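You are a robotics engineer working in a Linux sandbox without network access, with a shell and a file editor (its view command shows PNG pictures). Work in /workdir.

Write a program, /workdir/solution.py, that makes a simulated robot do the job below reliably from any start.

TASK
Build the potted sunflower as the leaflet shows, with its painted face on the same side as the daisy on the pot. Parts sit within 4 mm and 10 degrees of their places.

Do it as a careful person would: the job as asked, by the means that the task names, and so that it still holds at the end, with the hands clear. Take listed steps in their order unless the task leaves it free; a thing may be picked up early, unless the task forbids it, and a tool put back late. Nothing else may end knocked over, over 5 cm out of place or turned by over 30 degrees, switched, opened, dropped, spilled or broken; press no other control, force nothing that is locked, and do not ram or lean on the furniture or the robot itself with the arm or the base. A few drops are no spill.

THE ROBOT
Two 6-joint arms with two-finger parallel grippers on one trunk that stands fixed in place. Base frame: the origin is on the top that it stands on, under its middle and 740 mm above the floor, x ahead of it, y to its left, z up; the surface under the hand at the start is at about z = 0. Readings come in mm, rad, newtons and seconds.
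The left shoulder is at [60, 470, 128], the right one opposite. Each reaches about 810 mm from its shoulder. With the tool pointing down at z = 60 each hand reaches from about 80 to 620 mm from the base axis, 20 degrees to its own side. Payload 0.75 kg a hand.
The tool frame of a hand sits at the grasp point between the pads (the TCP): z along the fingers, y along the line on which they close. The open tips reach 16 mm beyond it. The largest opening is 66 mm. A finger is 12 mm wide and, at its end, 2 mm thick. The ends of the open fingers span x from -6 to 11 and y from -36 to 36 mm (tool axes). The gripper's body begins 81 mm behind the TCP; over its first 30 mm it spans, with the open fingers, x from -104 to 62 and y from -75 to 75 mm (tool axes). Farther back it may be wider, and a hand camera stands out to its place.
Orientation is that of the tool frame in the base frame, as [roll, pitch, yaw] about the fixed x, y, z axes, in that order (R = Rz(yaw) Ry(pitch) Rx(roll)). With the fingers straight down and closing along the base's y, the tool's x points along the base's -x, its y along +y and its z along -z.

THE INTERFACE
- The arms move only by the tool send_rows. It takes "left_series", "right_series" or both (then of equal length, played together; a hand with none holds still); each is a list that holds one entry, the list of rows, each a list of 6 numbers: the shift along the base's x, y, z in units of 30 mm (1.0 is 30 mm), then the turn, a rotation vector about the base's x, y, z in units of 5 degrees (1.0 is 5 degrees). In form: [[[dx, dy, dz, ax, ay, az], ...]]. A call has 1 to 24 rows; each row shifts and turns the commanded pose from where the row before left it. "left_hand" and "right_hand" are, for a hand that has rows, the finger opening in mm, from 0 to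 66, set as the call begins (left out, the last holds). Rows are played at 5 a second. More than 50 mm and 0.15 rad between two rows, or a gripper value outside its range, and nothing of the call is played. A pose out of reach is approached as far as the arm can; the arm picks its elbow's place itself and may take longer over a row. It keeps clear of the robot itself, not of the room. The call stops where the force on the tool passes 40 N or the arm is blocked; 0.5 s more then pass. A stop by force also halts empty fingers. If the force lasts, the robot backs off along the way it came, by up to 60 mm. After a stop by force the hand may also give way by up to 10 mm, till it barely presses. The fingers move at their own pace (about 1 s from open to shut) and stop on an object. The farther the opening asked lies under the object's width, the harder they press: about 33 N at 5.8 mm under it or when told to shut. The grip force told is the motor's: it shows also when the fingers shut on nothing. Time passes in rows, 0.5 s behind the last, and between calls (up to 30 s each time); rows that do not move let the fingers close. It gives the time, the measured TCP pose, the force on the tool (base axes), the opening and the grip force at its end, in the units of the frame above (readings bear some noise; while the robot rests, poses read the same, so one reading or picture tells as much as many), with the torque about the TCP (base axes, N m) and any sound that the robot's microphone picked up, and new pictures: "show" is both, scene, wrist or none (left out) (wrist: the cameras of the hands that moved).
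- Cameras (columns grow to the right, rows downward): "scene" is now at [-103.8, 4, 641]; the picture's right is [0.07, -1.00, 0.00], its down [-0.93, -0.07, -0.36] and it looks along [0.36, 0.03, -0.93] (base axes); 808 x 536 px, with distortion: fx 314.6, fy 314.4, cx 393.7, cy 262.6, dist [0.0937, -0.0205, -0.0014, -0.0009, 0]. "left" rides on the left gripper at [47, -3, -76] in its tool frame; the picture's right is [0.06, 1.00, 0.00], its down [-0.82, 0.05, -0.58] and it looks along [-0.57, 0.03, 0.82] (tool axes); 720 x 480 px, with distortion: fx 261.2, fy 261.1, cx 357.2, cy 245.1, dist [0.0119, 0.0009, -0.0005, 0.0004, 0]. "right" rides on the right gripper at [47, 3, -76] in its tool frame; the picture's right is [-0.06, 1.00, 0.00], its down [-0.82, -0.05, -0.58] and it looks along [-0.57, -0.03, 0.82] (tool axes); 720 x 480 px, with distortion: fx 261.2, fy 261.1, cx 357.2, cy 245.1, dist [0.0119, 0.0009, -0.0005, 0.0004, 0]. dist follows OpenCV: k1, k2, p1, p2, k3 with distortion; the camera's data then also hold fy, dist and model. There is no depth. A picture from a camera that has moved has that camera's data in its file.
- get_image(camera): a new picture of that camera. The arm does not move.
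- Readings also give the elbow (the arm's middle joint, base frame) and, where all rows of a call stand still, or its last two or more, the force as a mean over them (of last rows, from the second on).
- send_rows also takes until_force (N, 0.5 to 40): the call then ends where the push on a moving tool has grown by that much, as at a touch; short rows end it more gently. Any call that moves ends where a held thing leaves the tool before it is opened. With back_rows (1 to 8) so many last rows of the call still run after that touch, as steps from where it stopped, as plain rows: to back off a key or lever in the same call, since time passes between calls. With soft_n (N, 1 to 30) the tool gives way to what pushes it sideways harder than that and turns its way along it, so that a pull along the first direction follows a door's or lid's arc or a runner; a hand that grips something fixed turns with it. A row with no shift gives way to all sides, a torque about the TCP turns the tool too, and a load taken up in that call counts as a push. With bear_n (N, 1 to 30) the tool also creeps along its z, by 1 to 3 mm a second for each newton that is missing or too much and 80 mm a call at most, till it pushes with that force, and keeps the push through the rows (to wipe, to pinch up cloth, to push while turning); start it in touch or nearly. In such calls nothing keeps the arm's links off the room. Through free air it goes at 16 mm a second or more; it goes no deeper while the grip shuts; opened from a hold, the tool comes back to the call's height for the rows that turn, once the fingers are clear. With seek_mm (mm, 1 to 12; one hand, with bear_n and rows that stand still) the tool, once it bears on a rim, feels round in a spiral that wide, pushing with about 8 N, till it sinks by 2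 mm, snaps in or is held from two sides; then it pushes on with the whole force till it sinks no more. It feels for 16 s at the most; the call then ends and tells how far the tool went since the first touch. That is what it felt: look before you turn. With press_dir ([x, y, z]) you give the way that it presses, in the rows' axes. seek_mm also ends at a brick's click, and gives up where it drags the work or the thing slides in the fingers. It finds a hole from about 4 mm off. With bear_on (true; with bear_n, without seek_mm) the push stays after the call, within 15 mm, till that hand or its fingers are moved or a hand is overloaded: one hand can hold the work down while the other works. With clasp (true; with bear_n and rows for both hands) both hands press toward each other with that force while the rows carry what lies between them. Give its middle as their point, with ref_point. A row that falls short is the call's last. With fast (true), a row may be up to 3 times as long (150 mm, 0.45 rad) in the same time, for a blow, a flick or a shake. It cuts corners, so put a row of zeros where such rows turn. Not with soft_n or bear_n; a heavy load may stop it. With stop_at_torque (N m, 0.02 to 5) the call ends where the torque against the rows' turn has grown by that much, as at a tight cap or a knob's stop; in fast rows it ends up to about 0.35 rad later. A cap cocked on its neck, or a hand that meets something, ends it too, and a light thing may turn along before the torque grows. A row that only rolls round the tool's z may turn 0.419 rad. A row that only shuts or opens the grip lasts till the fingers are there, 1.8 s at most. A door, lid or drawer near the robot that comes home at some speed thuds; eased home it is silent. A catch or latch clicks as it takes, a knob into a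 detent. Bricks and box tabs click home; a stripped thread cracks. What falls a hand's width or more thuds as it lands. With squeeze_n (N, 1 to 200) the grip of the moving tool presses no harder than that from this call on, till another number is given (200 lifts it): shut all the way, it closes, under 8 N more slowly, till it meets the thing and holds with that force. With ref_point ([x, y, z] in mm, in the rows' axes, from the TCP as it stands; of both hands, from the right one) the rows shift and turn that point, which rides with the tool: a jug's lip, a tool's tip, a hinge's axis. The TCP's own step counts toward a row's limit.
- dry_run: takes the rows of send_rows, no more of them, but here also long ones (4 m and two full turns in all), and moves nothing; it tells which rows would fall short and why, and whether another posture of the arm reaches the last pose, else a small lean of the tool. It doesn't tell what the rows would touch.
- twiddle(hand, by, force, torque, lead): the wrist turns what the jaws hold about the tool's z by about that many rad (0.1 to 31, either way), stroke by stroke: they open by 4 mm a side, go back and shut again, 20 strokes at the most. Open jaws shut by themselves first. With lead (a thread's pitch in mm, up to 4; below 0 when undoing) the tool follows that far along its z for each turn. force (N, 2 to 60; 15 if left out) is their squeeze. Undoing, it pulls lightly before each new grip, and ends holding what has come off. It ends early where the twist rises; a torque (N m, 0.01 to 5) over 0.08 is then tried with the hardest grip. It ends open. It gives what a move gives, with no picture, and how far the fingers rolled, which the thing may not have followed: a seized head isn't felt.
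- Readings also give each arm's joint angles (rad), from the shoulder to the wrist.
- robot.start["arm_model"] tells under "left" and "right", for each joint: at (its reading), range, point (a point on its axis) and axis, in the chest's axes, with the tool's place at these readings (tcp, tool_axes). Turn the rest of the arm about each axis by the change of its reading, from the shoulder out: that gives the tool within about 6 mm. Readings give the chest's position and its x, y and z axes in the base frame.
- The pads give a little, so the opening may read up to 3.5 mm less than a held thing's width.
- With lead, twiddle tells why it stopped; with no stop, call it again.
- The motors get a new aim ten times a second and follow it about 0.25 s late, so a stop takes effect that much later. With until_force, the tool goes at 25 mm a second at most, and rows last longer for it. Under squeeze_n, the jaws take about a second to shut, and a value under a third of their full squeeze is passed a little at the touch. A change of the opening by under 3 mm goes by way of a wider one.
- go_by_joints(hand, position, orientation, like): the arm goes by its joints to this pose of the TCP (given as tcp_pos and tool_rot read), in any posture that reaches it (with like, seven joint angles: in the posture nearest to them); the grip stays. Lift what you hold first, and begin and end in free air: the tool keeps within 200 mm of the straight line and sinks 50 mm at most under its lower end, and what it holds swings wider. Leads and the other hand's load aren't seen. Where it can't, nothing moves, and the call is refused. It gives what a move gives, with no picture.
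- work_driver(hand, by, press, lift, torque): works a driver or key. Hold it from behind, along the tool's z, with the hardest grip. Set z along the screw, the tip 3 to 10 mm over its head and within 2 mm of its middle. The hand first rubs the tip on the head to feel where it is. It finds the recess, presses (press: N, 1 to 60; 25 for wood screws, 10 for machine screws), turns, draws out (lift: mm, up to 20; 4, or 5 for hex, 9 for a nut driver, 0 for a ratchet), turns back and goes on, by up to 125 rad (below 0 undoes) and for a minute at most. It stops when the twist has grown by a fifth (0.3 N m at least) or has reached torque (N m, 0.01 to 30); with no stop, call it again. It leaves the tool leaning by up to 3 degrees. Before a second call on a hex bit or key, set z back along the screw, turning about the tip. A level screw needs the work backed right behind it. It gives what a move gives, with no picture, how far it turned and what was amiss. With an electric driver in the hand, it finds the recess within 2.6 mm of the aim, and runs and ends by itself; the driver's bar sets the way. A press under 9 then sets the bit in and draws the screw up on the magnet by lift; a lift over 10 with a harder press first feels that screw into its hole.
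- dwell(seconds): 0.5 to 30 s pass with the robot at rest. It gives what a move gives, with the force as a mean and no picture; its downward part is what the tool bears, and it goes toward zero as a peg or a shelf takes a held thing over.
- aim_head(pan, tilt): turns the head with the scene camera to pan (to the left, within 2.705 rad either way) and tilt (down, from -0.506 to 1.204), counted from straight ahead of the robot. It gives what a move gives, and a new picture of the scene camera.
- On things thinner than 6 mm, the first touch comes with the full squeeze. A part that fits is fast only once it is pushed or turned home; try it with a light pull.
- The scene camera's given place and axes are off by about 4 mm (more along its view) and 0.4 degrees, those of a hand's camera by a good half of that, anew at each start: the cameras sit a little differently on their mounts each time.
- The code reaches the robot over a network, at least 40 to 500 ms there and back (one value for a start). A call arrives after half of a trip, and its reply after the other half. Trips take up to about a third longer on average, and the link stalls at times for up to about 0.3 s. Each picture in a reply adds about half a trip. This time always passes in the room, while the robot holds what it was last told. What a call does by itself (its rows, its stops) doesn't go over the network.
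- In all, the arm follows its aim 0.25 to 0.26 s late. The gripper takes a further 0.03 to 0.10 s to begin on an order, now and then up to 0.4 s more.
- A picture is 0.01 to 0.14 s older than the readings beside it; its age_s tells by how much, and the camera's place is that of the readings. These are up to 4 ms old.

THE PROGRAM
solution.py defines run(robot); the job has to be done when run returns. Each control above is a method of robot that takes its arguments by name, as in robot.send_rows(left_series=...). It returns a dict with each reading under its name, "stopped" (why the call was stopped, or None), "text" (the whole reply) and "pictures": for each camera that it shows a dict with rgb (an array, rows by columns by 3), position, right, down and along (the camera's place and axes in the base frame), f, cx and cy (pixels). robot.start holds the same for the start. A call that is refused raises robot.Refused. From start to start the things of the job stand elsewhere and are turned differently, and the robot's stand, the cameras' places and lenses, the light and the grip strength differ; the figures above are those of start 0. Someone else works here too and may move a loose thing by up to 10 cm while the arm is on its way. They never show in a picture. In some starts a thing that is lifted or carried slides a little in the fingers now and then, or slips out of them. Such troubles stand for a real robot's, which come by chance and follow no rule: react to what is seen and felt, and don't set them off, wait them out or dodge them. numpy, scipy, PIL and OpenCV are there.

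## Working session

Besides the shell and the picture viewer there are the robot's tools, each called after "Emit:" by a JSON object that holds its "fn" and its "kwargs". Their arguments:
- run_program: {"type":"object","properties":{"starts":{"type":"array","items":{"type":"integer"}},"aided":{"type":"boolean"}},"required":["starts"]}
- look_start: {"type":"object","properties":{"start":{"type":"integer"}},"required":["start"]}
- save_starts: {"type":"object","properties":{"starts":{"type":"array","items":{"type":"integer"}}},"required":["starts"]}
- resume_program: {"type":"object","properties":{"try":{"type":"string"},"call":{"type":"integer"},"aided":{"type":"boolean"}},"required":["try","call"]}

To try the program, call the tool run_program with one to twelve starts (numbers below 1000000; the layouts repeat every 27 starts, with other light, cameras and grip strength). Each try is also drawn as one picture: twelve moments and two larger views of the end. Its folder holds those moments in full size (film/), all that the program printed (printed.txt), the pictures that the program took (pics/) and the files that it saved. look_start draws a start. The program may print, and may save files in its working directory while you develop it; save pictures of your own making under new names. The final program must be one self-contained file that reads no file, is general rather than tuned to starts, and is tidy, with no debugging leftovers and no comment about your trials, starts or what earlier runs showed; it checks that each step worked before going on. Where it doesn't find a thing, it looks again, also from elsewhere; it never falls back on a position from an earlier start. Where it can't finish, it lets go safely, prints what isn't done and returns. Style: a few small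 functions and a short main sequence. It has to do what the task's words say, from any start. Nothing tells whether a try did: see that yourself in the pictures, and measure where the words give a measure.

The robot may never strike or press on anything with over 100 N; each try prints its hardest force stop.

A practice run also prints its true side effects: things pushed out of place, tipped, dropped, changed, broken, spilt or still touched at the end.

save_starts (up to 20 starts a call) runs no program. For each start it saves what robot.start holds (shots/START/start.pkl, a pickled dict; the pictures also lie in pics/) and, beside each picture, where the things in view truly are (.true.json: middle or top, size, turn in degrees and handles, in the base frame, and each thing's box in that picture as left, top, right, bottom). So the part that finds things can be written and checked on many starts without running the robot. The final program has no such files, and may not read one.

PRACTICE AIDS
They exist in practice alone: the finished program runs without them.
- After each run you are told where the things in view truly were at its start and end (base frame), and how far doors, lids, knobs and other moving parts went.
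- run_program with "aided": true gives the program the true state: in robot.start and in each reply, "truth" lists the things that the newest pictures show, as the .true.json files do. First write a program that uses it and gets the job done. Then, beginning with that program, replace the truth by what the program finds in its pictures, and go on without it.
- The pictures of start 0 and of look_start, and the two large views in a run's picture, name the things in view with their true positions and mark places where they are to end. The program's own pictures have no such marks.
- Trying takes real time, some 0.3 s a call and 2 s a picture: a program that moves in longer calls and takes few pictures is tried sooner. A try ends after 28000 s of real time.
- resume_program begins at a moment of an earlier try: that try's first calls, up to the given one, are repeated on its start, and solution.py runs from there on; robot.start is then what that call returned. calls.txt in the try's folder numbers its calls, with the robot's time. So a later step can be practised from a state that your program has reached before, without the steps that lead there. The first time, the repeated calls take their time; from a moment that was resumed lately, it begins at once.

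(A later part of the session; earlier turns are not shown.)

```bash
cd /workdir; mkdir -p tools tmp; cat > tools/overview.py <<'E'
import json,pickle,numpy as np,cv2
ims=[]
for s in range(27):
    t=json.load(open(f'shots/{s}/pics/000_scene.true.json'))
    st=pickle.load(open(f'shots/{s}/start.pkl','rb'))
    print(s,'L',st['left_tcp_pos'],'R',st['right_tcp_pos'],st['head pan, tilt'],st['pictures']['scene']['position'],st['pictures']['scene']['f'], st['pictures']['scene']['rgb'].shape, st['pictures']['left']['rgb'].shape, st['pictures']['left']['f'])
    for th in t['things']:
        print('   ',th['name'].ljust(22),th['centre'],th['size'],th['yaw'],th['tilt'],th['foot_top_z'],{k:v for k,v in th.items() if k not in('name','centre','size','yaw','tilt','foot_top_z','box')} or '')
    im=st['pictures']['scene']['rgb'][...,::-1].copy()
    im=cv2.resize(im,(808,536))
    cv2.putText(im,str(s),(10,30),0,1,(0,0,255),2)
    ims.append(im)
for k in range(3):
    a=ims[9*k:9*k+9]
    cv2.imwrite(f'tmp/ov{k}.png',np.vstack([np.hstack([i[:460,80:728] for i in a[3*r:3*r+3]]) for r in range(3)]))
E
python3 tools/overview.py
```

```text
0 L [348.1, 57.8, 241.7] R [429.8, -371.4, 244.4] [0.072, 1.201] [-103.8    4.   641. ] 314.6 (536, 808, 3) (480, 720, 3) 261.2
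    daisy pot              [147.0, 35.0, 36.0] [107.0, 107.0, 72.0] -111.0 0 [0.0, 72.0] 
    square stem            [198.0, -115.0, 86.0] [22.0, 22.0, 150.0] -90.0 0 [11.0, 161.0] 
    leaf pair              [263.0, -324.0, 16.0] [134.0, 29.0, 31.0] -53.0 0 [0.0, 31.0] 
    disc clip              [3.0, -158.0, 21.0] [40.0, 26.0, 41.0] 25.0 0 [0.0, 41.0] 
    sunflower disc         [163.0, 242.0, 70.0] [120.0, 120.0, 1.0] -67.0 93 [10.0, 130.0] 
    sunflower leaflet      [383.0, 70.0, 133.0] [420.0, 193.0, 265.0] -83.0 0 [0.0, 265.0] 
    sunflower disc holder  [165.0, 243.0, 16.0] [130.0, 70.0, 32.0] -67.0 0 [0.0, 32.0] 
    flower parts board     [148.0, -170.0, 20.0] [200.0, 190.0, 39.0] -90.0 0 [0.0, 39.0] 
1 L [336.8, 107.0, 242.7] R [303.2, -181.2, 279.6] [0.105, 1.115] [-97.8   6.5 646.1] 332.4 (536, 808, 3) (480, 720, 3) 261.2
    daisy pot              [124.0, 54.0, 36.0] [107.0, 107.0, 72.0] -83.0 0 [0.0, 72.0] 
    square stem            [115.0, -124.0, 86.0] [22.0, 22.0, 150.0] -80.0 0 [11.0, 161.0] 
    leaf pair              [7.0, -248.0, 25.0] [134.0, 29.0, 31.0] -107.0 0 [9.0, 40.0] 
    disc clip              [42.0, -93.0, 30.0] [40.0, 26.0, 41.0] 31.0 0 [9.0, 50.0] 
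    sunflower disc         [114.0, 277.0, 70.0] [120.0, 120.0, 1.0] -76.0 93 [10.0, 130.0] 
    sunflower leaflet      [337.0, 88.0, 133.0] [420.0, 193.0, 265.0] -97.0 0 [0.0, 265.0] 
    flower parts board     [75.0, -186.0, 20.0] [200.0, 190.0, 39.0] -80.0 0 [0.0, 39.0] 
    sunflower disc holder  [117.0, 278.0, 16.0] [130.0, 70.0, 32.0] -76.0 0 [0.0, 32.0] 
2 L [396.4, 468.8, 301.9] R [352.7, -453.3, 309.5] [-0.002, 1.201] [-1.036e+02 -1.000e-01  6.410e+02] 372.2 (536, 808, 3) (480, 720, 3) 261.2
    daisy pot              [145.0, 10.0, 36.0] [107.0, 107.0, 72.0] -71.0 0 [0.0, 72.0] 
    square stem            [177.0, -169.0, 86.0] [22.0, 22.0, 150.0] -92.0 0 [11.0, 161.0] 
    leaf pair              [34.0, -216.0, 25.0] [134.0, 29.0, 31.0] 157.0 0 [9.0, 40.0] 
    disc clip              [102.0, -317.0, 30.0] [40.0, 26.0, 41.0] -167.0 0 [9.0, 50.0] 
    sunflower disc         [171.0, 165.0, 70.0] [120.0, 120.0, 1.0] -75.0 93 [10.0, 130.0] 
    sunflower leaflet      [372.0, 92.0, 133.0] [420.0, 193.0, 265.0] -99.0 0 [0.0, 265.0] 
    flower parts board     [125.0, -223.0, 20.0] [200.0, 190.0, 39.0] -92.0 0 [0.0, 39.0] 
    brush box              [270.0, -773.0, 10.0] [150.0, 36.0, 20.0] 1.0 0 [0.0, 20.0] 
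3 L [342.3, 86.4, 242.8] R [349.7, -228.4, 244.3] [0.169, 0.981] [-89.5  12.1 655.1] 374.3 (536, 808, 3) (480, 720, 3) 261.2
    daisy pot              [148.0, 64.0, 36.0] [107.0, 107.0, 72.0] -79.0 0 [0.0, 72.0] 
    square stem            [191.0, -109.0, 86.0] [22.0, 22.0, 150.0] -91.0 0 [11.0, 161.0] 
    leaf pair              [284.0, -257.0, 16.0] [134.0, 29.0, 31.0] -32.0 0 [0.0, 31.0] 
    disc clip              [165.0, -296.0, 21.0] [40.0, 26.0, 41.0] -105.0 0 [0.0, 41.0] 
    sunflower disc         [122.0, 286.0, 70.0] [120.0, 120.0, 1.0] -105.0 93 [10.0, 130.0] 
    sunflower leaflet      [362.0, 66.0, 133.0] [420.0, 193.0, 265.0] -88.0 0 [0.0, 265.0] 
    flower parts board     [140.0, -163.0, 20.0] [200.0, 190.0, 39.0] -91.0 0 [0.0, 39.0] 
    sunflower disc holder  [124.0, 286.0, 16.0] [130.0, 70.0, 32.0] -105.0 0 [0.0, 32.0] 
4 L [287.1, 18.9, 243.1] R [333.9, -333.7, 273.6] [-0.281, 0.991] [-91.9 -19.7 654.3] 292.5 (536, 808, 3) (480, 720, 3) 261.2
    daisy pot              [144.0, 3.0, 36.0] [107.0, 107.0, 72.0] 0.0 0 [0.0, 72.0] 
    square stem            [188.0, -176.0, 86.0] [22.0, 22.0, 150.0] -82.0 0 [11.0, 161.0] 
    leaf pair              [131.0, -291.0, 25.0] [134.0, 29.0, 31.0] 104.0 0 [9.0, 40.0] 
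    disc clip              [153.0, -101.0, 21.0] [40.0, 26.0, 41.0] -166.0 0 [0.0, 41.0] 
    sunflower disc         [189.0, 208.0, 70.0] [120.0, 120.0, 1.0] -109.0 93 [10.0, 130.0] 
    sunflower leaflet      [381.0, -24.0, 133.0] [420.0, 193.0, 265.0] -93.0 0 [0.0, 265.0] 
    sunflower disc holder  [192.0, 207.0, 16.0] [130.0, 70.0, 32.0] -109.0 0 [0.0, 32.0] 
    flower parts board     [146.0, -238.0, 20.0] [200.0, 190.0, 39.0] -82.0 0 [0.0, 39.0] 
5 L [312.9, 164.4, 244.6] R [332.8, -114.6, 244.3] [0.295, 1.108] [-99.7  18.3 646.5] 298.8 (536, 808, 3) (480, 720, 3) 261.2
    daisy pot              [157.0, 64.0, 36.0] [107.0, 107.0, 72.0] -22.0 0 [0.0, 72.0] 
    square stem            [210.0, -108.0, 86.0] [22.0, 22.0, 150.0] -90.0 0 [11.0, 161.0] 
    leaf pair              [184.0, -67.0, 25.0] [134.0, 29.0, 31.0] -179.0 0 [9.0, 40.0] 
    disc clip              [26.0, -204.0, 21.0] [40.0, 26.0, 41.0] -74.0 0 [0.0, 41.0] 
    sunflower disc         [124.0, 256.0, 70.0] [120.0, 120.0, 1.0] -59.0 93 [10.0, 130.0] 
    sunflower leaflet      [389.0, 85.0, 133.0] [420.0, 193.0, 265.0] -94.0 0 [0.0, 265.0] 
    flower parts board     [159.0, -163.0, 20.0] [200.0, 190.0, 39.0] -90.0 0 [0.0, 39.0] 
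    sunflower disc holder  [126.0, 258.0, 16.0] [130.0, 70.0, 32.0] -59.0 0 [0.0, 32.0] 
6 L [349.3, 52.0, 243.0] R [383.8, -376.2, 246.1] [0.201, 1.136] [-100.2   12.2  644.8] 322.4 (536, 808, 3) (480, 720, 3) 261.2
    daisy pot              [163.0, 38.0, 36.0] [107.0, 107.0, 72.0] 38.0 0 [0.0, 72.0] 
    square stem            [198.0, -115.0, 86.0] [22.0, 22.0, 150.0] -90.0 0 [11.0, 161.0] 
    leaf pair              [128.0, -264.0, 25.0] [134.0, 29.0, 31.0] 90.0 0 [9.0, 40.0] 
    disc clip              [0.0, -160.0, 21.0] [40.0, 26.0, 41.0] 129.0 0 [0.0, 41.0] 
    sunflower disc         [175.0, 227.0, 70.0] [120.0, 120.0, 1.0] -84.0 93 [10.0, 130.0] 
    sunflower leaflet      [385.0, 14.0, 133.0] [420.0, 193.0, 265.0] -83.0 0 [0.0, 265.0] 
    sunflower disc holder  [178.0, 227.0, 16.0] [130.0, 70.0, 32.0] -84.0 0 [0.0, 32.0] 
    flower parts board     [148.0, -170.0, 20.0] [200.0, 190.0, 39.0] -90.0 0 [0.0, 39.0] 
    brush box              [270.0, -723.0, 10.0] [150.0, 36.0, 20.0] 1.0 0 [0.0, 20.0] 
7 L [287.9, 12.8, 243.4] R [389.5, -313.7, 245.6] [-0.063, 1.129] [-98.6  -3.9 645.2] 323.0 (536, 808, 3) (480, 720, 3) 261.2
    daisy pot              [180.0, 7.0, 36.0] [107.0, 107.0, 72.0] 159.0 0 [0.0, 72.0] 
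    square stem            [192.0, -164.0, 86.0] [22.0, 22.0, 150.0] -90.0 0 [11.0, 161.0] 
    leaf pair              [125.0, -221.0, 25.0] [134.0, 29.0, 31.0] -111.0 0 [9.0, 40.0] 
    disc clip              [100.0, -120.0, 30.0] [40.0, 26.0, 41.0] 13.0 0 [9.0, 50.0] 
    sunflower disc         [194.0, 200.0, 70.0] [120.0, 120.0, 1.0] -99.0 93 [10.0, 130.0] 
    sunflower leaflet      [379.0, 74.0, 133.0] [420.0, 193.0, 265.0] -89.0 0 [0.0, 265.0] 
    sunflower disc holder  [196.0, 200.0, 16.0] [130.0, 70.0, 32.0] -99.0 0 [0.0, 32.0] 
    flower parts board     [142.0, -219.0, 20.0] [200.0, 190.0, 39.0] -90.0 0 [0.0, 39.0] 
8 L [345.0, 74.8, 242.1] R [303.9, -180.9, 293.6] [-0.024, 1.201] [-103.7   -1.5  641. ] 400.9 (536, 808, 3) (480, 720, 3) 261.2
    daisy pot              [186.0, 76.0, 36.0] [107.0, 107.0, 72.0] -88.0 0 [0.0, 72.0] 
    square stem            [198.0, -115.0, 86.0] [22.0, 22.0, 150.0] -90.0 0 [11.0, 161.0] 
    leaf pair              [109.0, -217.0, 25.0] [134.0, 29.0, 31.0] 83.0 0 [9.0, 40.0] 
    disc clip              [40.0, -210.0, 21.0] [40.0, 26.0, 41.0] 48.0 0 [0.0, 41.0] 
    sunflower disc         [122.0, 254.0, 70.0] [120.0, 120.0, 1.0] -82.0 93 [10.0, 130.0] 
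    sunflower leaflet      [375.0, 63.0, 133.0] [420.0, 193.0, 265.0] -88.0 0 [0.0, 265.0] 
    flower parts board     [148.0, -170.0, 20.0] [200.0, 190.0, 39.0] -90.0 0 [0.0, 39.0] 
    sunflower disc holder  [124.0, 254.0, 16.0] [130.0, 70.0, 32.0] -82.0 0 [0.0, 32.0] 
9 L [280.5, 70.9, 281.7] R [289.3, -204.7, 297.2] [0.145, 1.201] [-104.2    8.1  641. ] 337.3 (536, 808, 3) (480, 720, 3) 261.2
    daisy pot              [168.0, 57.0, 36.0] [107.0, 107.0, 72.0] -101.0 0 [0.0, 72.0] 
    square stem            [191.0, -113.0, 86.0] [22.0, 22.0, 150.0] -86.0 0 [11.0, 161.0] 
    leaf pair              [66.0, -156.0, 25.0] [134.0, 29.0, 31.0] -176.0 0 [9.0, 40.0] 
    disc clip              [155.0, -252.0, 30.0] [40.0, 26.0, 41.0] 25.0 0 [9.0, 50.0] 
    sunflower disc         [161.0, 215.0, 70.0] [120.0, 120.0, 1.0] -98.0 93 [10.0, 130.0] 
    sunflower leaflet      [373.0, 98.0, 133.0] [420.0, 193.0, 265.0] -86.0 0 [0.0, 265.0] 
    flower parts board     [145.0, -171.0, 20.0] [200.0, 190.0, 39.0] -86.0 0 [0.0, 39.0] 
    sunflower disc holder  [164.0, 215.0, 16.0] [130.0, 70.0, 32.0] -98.0 0 [0.0, 32.0] 
10 L [286.6, 29.6, 242.6] R [373.6, -263.8, 244.9] [0.141, 1.201] [-104.2    7.9  641. ] 309.3 (536, 808, 3) (480, 720, 3) 261.2
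    daisy pot              [140.0, 60.0, 36.0] [107.0, 107.0, 72.0] 142.0 0 [0.0, 72.0] 
    square stem            [198.0, -115.0, 86.0] [22.0, 22.0, 150.0] -90.0 0 [11.0, 161.0] 
    leaf pair              [234.0, -255.0, 25.0] [134.0, 29.0, 31.0] -65.0 0 [9.0, 40.0] 
    disc clip              [8.0, -194.0, 21.0] [40.0, 26.0, 41.0] -156.0 0 [0.0, 41.0] 
    sunflower disc         [164.0, 253.0, 70.0] [120.0, 120.0, 1.0] -111.0 93 [10.0, 130.0] 
    sunflower leaflet      [368.0, 60.0, 133.0] [420.0, 193.0, 265.0] -92.0 0 [0.0, 265.0] 
    flower parts board     [148.0, -170.0, 20.0] [200.0, 190.0, 39.0] -90.0 0 [0.0, 39.0] 
    sunflower disc holder  [166.0, 252.0, 16.0] [130.0, 70.0, 32.0] -111.0 0 [0.0, 32.0] 
11 L [342.4, 85.4, 242.9] R [323.2, -141.1, 244.9] [0.209, 1.201] [-104.9   11.7  641. ] 378.9 (536, 808, 3) (480, 720, 3) 261.2
    daisy pot              [166.0, 50.0, 36.0] [107.0, 107.0, 72.0] 23.0 0 [0.0, 72.0] 
    square stem            [197.0, -124.0, 86.0] [22.0, 22.0, 150.0] -92.0 0 [11.0, 161.0] 
    leaf pair              [85.0, -144.0, 25.0] [134.0, 29.0, 31.0] -19.0 0 [9.0, 40.0] 
    disc clip              [237.0, -191.0, 30.0] [40.0, 26.0, 41.0] 94.0 0 [9.0, 50.0] 
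    sunflower disc         [185.0, 272.0, 70.0] [120.0, 120.0, 1.0] -73.0 93 [10.0, 130.0] 
    sunflower leaflet      [369.0, 3.0, 133.0] [420.0, 193.0, 265.0] -89.0 0 [0.0, 265.0] 
    flower parts board     [145.0, -178.0, 20.0] [200.0, 190.0, 39.0] -92.0 0 [0.0, 39.0] 
    sunflower disc holder  [187.0, 273.0, 16.0] [130.0, 70.0, 32.0] -73.0 0 [0.0, 32.0] 
12 L [284.1, 51.5, 276.8] R [335.6, -248.3, 246.2] [-0.08, 1.147] [-99.8  -4.8 644.2] 394.7 (536, 808, 3) (480, 720, 3) 261.2
    daisy pot              [146.0, 58.0, 36.0] [107.0, 107.0, 72.0] 146.0 0 [0.0, 72.0] 
    square stem            [198.0, -115.0, 86.0] [22.0, 22.0, 150.0] -90.0 0 [11.0, 161.0] 
    leaf pair              [236.0, -311.0, 16.0] [134.0, 29.0, 31.0] 176.0 0 [0.0, 31.0] 
    disc clip              [74.0, -158.0, 30.0] [40.0, 26.0, 41.0] 164.0 0 [9.0, 50.0] 
    sunflower disc         [170.0, 223.0, 70.0] [120.0, 120.0, 1.0] -115.0 93 [10.0, 130.0] 
    sunflower leaflet      [390.0, 57.0, 133.0] [420.0, 193.0, 265.0] -94.0 0 [0.0, 265.0] 
    flower parts board     [148.0, -170.0, 20.0] [200.0, 190.0, 39.0] -90.0 0 [0.0, 39.0] 
    sunflower disc holder  [172.0, 222.0, 16.0] [130.0, 70.0, 32.0] -115.0 0 [0.0, 32.0] 
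13 L [349.5, 50.6, 241.6] R [345.9, -332.3, 245.3] [0.052, 1.091] [-95.7   3.3 647.7] 409.6 (536, 808, 3) (480, 720, 3) 261.2
    daisy pot              [164.0, 26.0, 36.0] [107.0, 107.0, 72.0] -76.0 0 [0.0, 72.0] 
    square stem            [194.0, -105.0, 86.0] [22.0, 22.0, 150.0] -89.0 0 [11.0, 161.0] 
    leaf pair              [189.0, -248.0, 25.0] [134.0, 29.0, 31.0] -176.0 0 [9.0, 40.0] 
    disc clip              [320.0, -350.0, 21.0] [40.0, 26.0, 41.0] -101.0 0 [0.0, 41.0] 
    sunflower disc         [154.0, 258.0, 70.0] [120.0, 120.0, 1.0] -122.0 93 [10.0, 130.0] 
    sunflower leaflet      [380.0, 133.0, 133.0] [420.0, 193.0, 265.0] -92.0 0 [0.0, 265.0] 
    flower parts board     [144.0, -160.0, 20.0] [200.0, 190.0, 39.0] -89.0 0 [0.0, 39.0] 
    sunflower disc holder  [156.0, 257.0, 16.0] [130.0, 70.0, 32.0] -122.0 0 [0.0, 32.0] 
14 L [345.9, 69.0, 242.3] R [300.6, -186.2, 301.9] [0.215, 1.176] [-103.2   12.3  642.4] 325.7 (536, 808, 3) (480, 720, 3) 261.2
    daisy pot              [163.0, 46.0, 36.0] [107.0, 107.0, 72.0] -115.0 0 [0.0, 72.0] 
    square stem            [205.0, -105.0, 86.0] [22.0, 22.0, 150.0] -93.0 0 [11.0, 161.0] 
    leaf pair              [104.0, -278.0, 16.0] [134.0, 29.0, 31.0] 165.0 0 [0.0, 31.0] 
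    disc clip              [178.0, -175.0, 30.0] [40.0, 26.0, 41.0] 58.0 0 [9.0, 50.0] 
    sunflower disc         [190.0, 258.0, 70.0] [120.0, 120.0, 1.0] -69.0 93 [10.0, 130.0] 
    sunflower leaflet      [390.0, 18.0, 133.0] [420.0, 193.0, 265.0] -94.0 0 [0.0, 265.0] 
    flower parts board     [153.0, -158.0, 20.0] [200.0, 190.0, 39.0] -93.0 0 [0.0, 39.0] 
    sunflower disc holder  [192.0, 259.0, 16.0] [130.0, 70.0, 32.0] -69.0 0 [0.0, 32.0] 
15 L [285.9, 41.5, 268.7] R [416.2, -420.2, 246.4] [0.0, 1.047] [-92.7   0.  650.5] 373.6 (536, 808, 3) (480, 720, 3) 261.2
    daisy pot              [152.0, 24.0, 36.0] [107.0, 107.0, 72.0] 168.0 0 [0.0, 72.0] 
    square stem            [194.0, -111.0, 86.0] [22.0, 22.0, 150.0] -93.0 0 [11.0, 161.0] 
    leaf pair              [208.0, -304.0, 16.0] [134.0, 29.0, 31.0] 4.0 0 [0.0, 31.0] 
    disc clip              [93.0, -214.0, 30.0] [40.0, 26.0, 41.0] -166.0 0 [9.0, 50.0] 
    sunflower disc         [209.0, 224.0, 70.0] [120.0, 120.0, 1.0] -82.0 93 [10.0, 130.0] 
    sunflower leaflet      [385.0, 96.0, 133.0] [420.0, 193.0, 265.0] -90.0 0 [0.0, 265.0] 
    sunflower disc holder  [211.0, 225.0, 16.0] [130.0, 70.0, 32.0] -82.0 0 [0.0, 32.0] 
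    flower parts board     [141.0, -163.0, 20.0] [200.0, 190.0, 39.0] -93.0 0 [0.0, 39.0] 
    brush box              [270.0, -723.0, 10.0] [150.0, 36.0, 20.0] 1.0 0 [0.0, 20.0] 
16 L [347.7, 59.6, 243.1] R [289.1, -205.5, 297.9] [0.054, 1.105] [-96.8   3.3 646.6] 400.9 (536, 808, 3) (480, 720, 3) 261.2
    daisy pot              [169.0, 51.0, 36.0] [107.0, 107.0, 72.0] -147.0 0 [0.0, 72.0] 
    square stem            [209.0, -120.0, 86.0] [22.0, 22.0, 150.0] -89.0 0 [11.0, 161.0] 
    leaf pair              [24.0, -224.0, 16.0] [134.0, 29.0, 31.0] -65.0 0 [0.0, 31.0] 
    disc clip              [183.0, -180.0, 30.0] [40.0, 26.0, 41.0] 36.0 0 [9.0, 50.0] 
    sunflower disc         [164.0, 226.0, 70.0] [120.0, 120.0, 1.0] -124.0 93 [10.0, 130.0] 
    sunflower leaflet      [384.0, 17.0, 133.0] [420.0, 193.0, 265.0] -90.0 0 [0.0, 265.0] 
    flower parts board     [159.0, -175.0, 20.0] [200.0, 190.0, 39.0] -89.0 0 [0.0, 39.0] 
    sunflower disc holder  [166.0, 225.0, 16.0] [130.0, 70.0, 32.0] -124.0 0 [0.0, 32.0] 
17 L [300.0, 470.4, 322.3] R [316.6, -469.3, 328.0] [0.038, 1.054] [-93.2   2.5 650.1] 363.7 (536, 808, 3) (480, 720, 3) 261.2
    daisy pot              [124.0, -6.0, 36.0] [107.0, 107.0, 72.0] -85.0 0 [0.0, 72.0] 
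    square stem            [130.0, -155.0, 86.0] [22.0, 22.0, 150.0] -96.0 0 [11.0, 161.0] 
    leaf pair              [158.0, -345.0, 16.0] [134.0, 29.0, 31.0] -14.0 0 [0.0, 31.0] 
    disc clip              [93.0, -205.0, 30.0] [40.0, 26.0, 41.0] 55.0 0 [9.0, 50.0] 
    sunflower disc         [111.0, 247.0, 70.0] [120.0, 120.0, 1.0] -111.0 93 [10.0, 130.0] 
    sunflower disc holder  [114.0, 246.0, 16.0] [130.0, 70.0, 32.0] -111.0 0 [0.0, 32.0] 
    brush box              [220.0, -773.0, 10.0] [150.0, 36.0, 20.0] 1.0 0 [0.0, 20.0] 
18 L [344.6, 74.9, 242.3] R [348.6, -230.4, 244.4] [0.002, 1.201] [-1.036e+02  1.000e-01  6.410e+02] 309.0 (536, 808, 3) (480, 720, 3) 261.2
    daisy pot              [177.0, 40.0, 36.0] [107.0, 107.0, 72.0] -116.0 0 [0.0, 72.0] 
    square stem            [198.0, -115.0, 86.0] [22.0, 22.0, 150.0] -90.0 0 [11.0, 161.0] 
    leaf pair              [37.0, -164.0, 19.0] [134.0, 29.0, 31.0] 32.0 24 [-22.0, 60.0] 
    disc clip              [205.0, -187.0, 30.0] [40.0, 26.0, 41.0] 39.0 0 [9.0, 50.0] 
    sunflower disc         [126.0, 240.0, 70.0] [120.0, 120.0, 1.0] -73.0 93 [10.0, 130.0] 
    sunflower leaflet      [384.0, 48.0, 133.0] [420.0, 193.0, 265.0] -90.0 0 [0.0, 265.0] 
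    flower parts board     [148.0, -170.0, 20.0] [200.0, 190.0, 39.0] -90.0 0 [0.0, 39.0] 
    sunflower disc holder  [128.0, 241.0, 16.0] [130.0, 70.0, 32.0] -73.0 0 [0.0, 32.0] 
19 L [340.7, 89.9, 242.3] R [320.4, -147.4, 243.2] [-0.016, 1.042] [-92.4  -1.1 650.8] 291.9 (536, 808, 3) (480, 720, 3) 261.2
    daisy pot              [170.0, 45.0, 36.0] [107.0, 107.0, 72.0] -65.0 0 [0.0, 72.0] 
    square stem            [203.0, -111.0, 86.0] [22.0, 22.0, 150.0] -94.0 0 [11.0, 161.0] 
    leaf pair              [98.0, -189.0, 25.0] [134.0, 29.0, 31.0] 161.0 0 [9.0, 40.0] 
    disc clip              [211.0, -167.0, 30.0] [40.0, 26.0, 41.0] 179.0 0 [9.0, 50.0] 
    sunflower disc         [121.0, 261.0, 70.0] [120.0, 120.0, 1.0] -97.0 93 [10.0, 130.0] 
    sunflower leaflet      [385.0, -3.0, 133.0] [420.0, 193.0, 265.0] -87.0 0 [0.0, 265.0] 
    flower parts board     [149.0, -163.0, 20.0] [200.0, 190.0, 39.0] -94.0 0 [0.0, 39.0] 
    sunflower disc holder  [123.0, 261.0, 16.0] [130.0, 70.0, 32.0] -97.0 0 [0.0, 32.0] 
20 L [396.4, 469.6, 276.9] R [390.7, -389.6, 283.8] [-0.105, 1.004] [-90.2  -7.4 653.5] 322.3 (536, 808, 3) (480, 720, 3) 261.2
    daisy pot              [145.0, 10.0, 36.0] [107.0, 107.0, 72.0] -97.0 0 [0.0, 72.0] 
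    square stem            [198.0, -115.0, 86.0] [22.0, 22.0, 150.0] -90.0 0 [11.0, 161.0] 
    leaf pair              [86.0, -212.0, 25.0] [134.0, 29.0, 31.0] 103.0 0 [9.0, 40.0] 
    disc clip              [169.0, -295.0, 21.0] [40.0, 26.0, 41.0] 112.0 0 [0.0, 41.0] 
    sunflower disc         [208.0, 218.0, 70.0] [120.0, 120.0, 1.0] -83.0 93 [10.0, 130.0] 
    sunflower disc holder  [211.0, 218.0, 16.0] [130.0, 70.0, 32.0] -83.0 0 [0.0, 32.0] 
    flower parts board     [148.0, -170.0, 20.0] [200.0, 190.0, 39.0] -90.0 0 [0.0, 39.0] 
    brush box              [270.0, -723.0, 10.0] [150.0, 36.0, 20.0] 1.0 0 [0.0, 20.0] 
21 L [396.8, 469.5, 297.4] R [339.2, -423.0, 304.4] [0.016, 1.033] [-91.8   1.1 651.4] 320.7 (536, 808, 3) (480, 720, 3) 261.2
    daisy pot              [177.0, -24.0, 36.0] [107.0, 107.0, 72.0] 77.0 0 [0.0, 72.0] 
    square stem            [198.0, -165.0, 86.0] [22.0, 22.0, 150.0] -90.0 0 [11.0, 161.0] 
    leaf pair              [80.0, -185.0, 25.0] [134.0, 29.0, 31.0] -15.0 0 [9.0, 40.0] 
    disc clip              [297.0, -318.0, 21.0] [40.0, 26.0, 41.0] 5.0 0 [0.0, 41.0] 
    sunflower disc         [185.0, 190.0, 70.0] [120.0, 120.0, 1.0] -111.0 93 [10.0, 130.0] 
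    flower parts board     [148.0, -220.0, 20.0] [200.0, 190.0, 39.0] -90.0 0 [0.0, 39.0] 
    sunflower disc holder  [188.0, 189.0, 16.0] [130.0, 70.0, 32.0] -111.0 0 [0.0, 32.0] 
22 L [287.1, 20.4, 242.8] R [331.1, -255.2, 245.9] [0.014, 1.201] [-103.6    0.7  641.1] 316.4 (536, 808, 3) (480, 720, 3) 261.2
    daisy pot              [127.0, 35.0, 36.0] [107.0, 107.0, 72.0] -168.0 0 [0.0, 72.0] 
    square stem            [169.0, -114.0, 86.0] [22.0, 22.0, 150.0] -80.0 0 [11.0, 161.0] 
    leaf pair              [109.0, -280.0, 25.0] [134.0, 29.0, 31.0] -41.0 0 [9.0, 40.0] 
    disc clip              [295.0, -220.0, 21.0] [40.0, 26.0, 41.0] 139.0 0 [0.0, 41.0] 
    sunflower disc         [192.0, 293.0, 70.0] [120.0, 120.0, 1.0] -92.0 93 [10.0, 130.0] 
    sunflower leaflet      [386.0, 114.0, 133.0] [420.0, 193.0, 265.0] -87.0 0 [0.0, 265.0] 
    flower parts board     [129.0, -177.0, 20.0] [200.0, 190.0, 39.0] -80.0 0 [0.0, 39.0] 
    sunflower disc holder  [195.0, 293.0, 16.0] [130.0, 70.0, 32.0] -92.0 0 [0.0, 32.0] 
23 L [344.9, 73.7, 242.9] R [403.3, -320.3, 245.1] [-0.077, 1.19] [-103.1   -4.4  641.6] 328.1 (536, 808, 3) (480, 720, 3) 261.2
    daisy pot              [158.0, 39.0, 36.0] [107.0, 107.0, 72.0] 118.0 0 [0.0, 72.0] 
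    square stem            [198.0, -115.0, 86.0] [22.0, 22.0, 150.0] -90.0 0 [11.0, 161.0] 
    leaf pair              [170.0, -299.0, 16.0] [134.0, 29.0, 31.0] -4.0 0 [0.0, 31.0] 
    disc clip              [-4.0, -147.0, 21.0] [40.0, 26.0, 41.0] -128.0 0 [0.0, 41.0] 
    sunflower disc         [160.0, 249.0, 70.0] [120.0, 120.0, 1.0] -69.0 93 [10.0, 130.0] 
    sunflower leaflet      [383.0, 89.0, 133.0] [420.0, 193.0, 265.0] -84.0 0 [0.0, 265.0] 
    sunflower disc holder  [163.0, 250.0, 16.0] [130.0, 70.0, 32.0] -69.0 0 [0.0, 32.0] 
    flower parts board     [148.0, -170.0, 20.0] [200.0, 190.0, 39.0] -90.0 0 [0.0, 39.0] 
24 L [342.4, 84.6, 243.1] R [352.3, -224.2, 244.9] [-0.016, 1.103] [-96.6  -1.  646.8] 315.3 (536, 808, 3) (480, 720, 3) 261.2
    daisy pot              [123.0, 62.0, 36.0] [107.0, 107.0, 72.0] -90.0 0 [0.0, 72.0] 
    square stem            [205.0, -123.0, 86.0] [22.0, 22.0, 150.0] -89.0 0 [11.0, 161.0] 
    leaf pair              [105.0, -254.0, 25.0] [134.0, 29.0, 31.0] 148.0 0 [9.0, 40.0] 
    disc clip              [228.0, -212.0, 30.0] [40.0, 26.0, 41.0] 159.0 0 [9.0, 50.0] 
    sunflower disc         [203.0, 243.0, 70.0] [120.0, 120.0, 1.0] -105.0 93 [10.0, 130.0] 
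    sunflower leaflet      [391.0, 40.0, 133.0] [420.0, 193.0, 265.0] -84.0 0 [0.0, 265.0] 
    sunflower disc holder  [206.0, 243.0, 16.0] [130.0, 70.0, 32.0] -105.0 0 [0.0, 32.0] 
    flower parts board     [156.0, -179.0, 20.0] [200.0, 190.0, 39.0] -89.0 0 [0.0, 39.0] 
25 L [283.5, 56.9, 270.0] R [375.0, -273.5, 244.6] [-0.073, 1.175] [-101.9   -4.3  642.5] 332.0 (536, 808, 3) (480, 720, 3) 261.2
    daisy pot              [187.0, 35.0, 36.0] [107.0, 107.0, 72.0] -99.0 0 [0.0, 72.0] 
    square stem            [195.0, -123.0, 86.0] [22.0, 22.0, 150.0] -93.0 0 [11.0, 161.0] 
    leaf pair              [56.0, -136.0, 25.0] [134.0, 29.0, 31.0] 179.0 0 [9.0, 40.0] 
    disc clip              [156.0, -309.0, 19.0] [40.0, 26.0, 41.0] 92.0 71 [-7.0, 45.0] 
    sunflower disc         [198.0, 291.0, 70.0] [120.0, 120.0, 1.0] -57.0 93 [10.0, 130.0] 
    sunflower leaflet      [386.0, 43.0, 133.0] [420.0, 193.0, 265.0] -88.0 0 [0.0, 265.0] 
    flower parts board     [142.0, -175.0, 20.0] [200.0, 190.0, 39.0] -93.0 0 [0.0, 39.0] 
    sunflower disc holder  [200.0, 292.0, 16.0] [130.0, 70.0, 32.0] -57.0 0 [0.0, 32.0] 
26 L [348.2, 60.2, 242.2] R [301.4, -184.2, 244.3] [0.145, 1.192] [-103.6    8.2  641.5] 373.9 (536, 808, 3) (480, 720, 3) 261.2
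    daisy pot              [180.0, 65.0, 36.0] [107.0, 107.0, 72.0] -103.0 0 [0.0, 72.0] 
    square stem            [198.0, -115.0, 86.0] [22.0, 22.0, 150.0] -90.0 0 [11.0, 161.0] 
    leaf pair              [25.0, -220.0, 16.0] [134.0, 29.0, 31.0] 31.0 0 [0.0, 31.0] 
    disc clip              [156.0, -291.0, 21.0] [40.0, 26.0, 41.0] 13.0 0 [0.0, 41.0] 
    sunflower disc         [123.0, 290.0, 70.0] [120.0, 120.0, 1.0] -115.0 93 [10.0, 130.0] 
    sunflower leaflet      [383.0, 76.0, 133.0] [420.0, 193.0, 265.0] -89.0 0 [0.0, 265.0] 
    flower parts board     [148.0, -170.0, 20.0] [200.0, 190.0, 39.0] -90.0 0 [0.0, 39.0] 
    sunflower disc holder  [125.0, 289.0, 16.0] [130.0, 70.0, 32.0] -115.0 0 [0.0, 32.0] 
```

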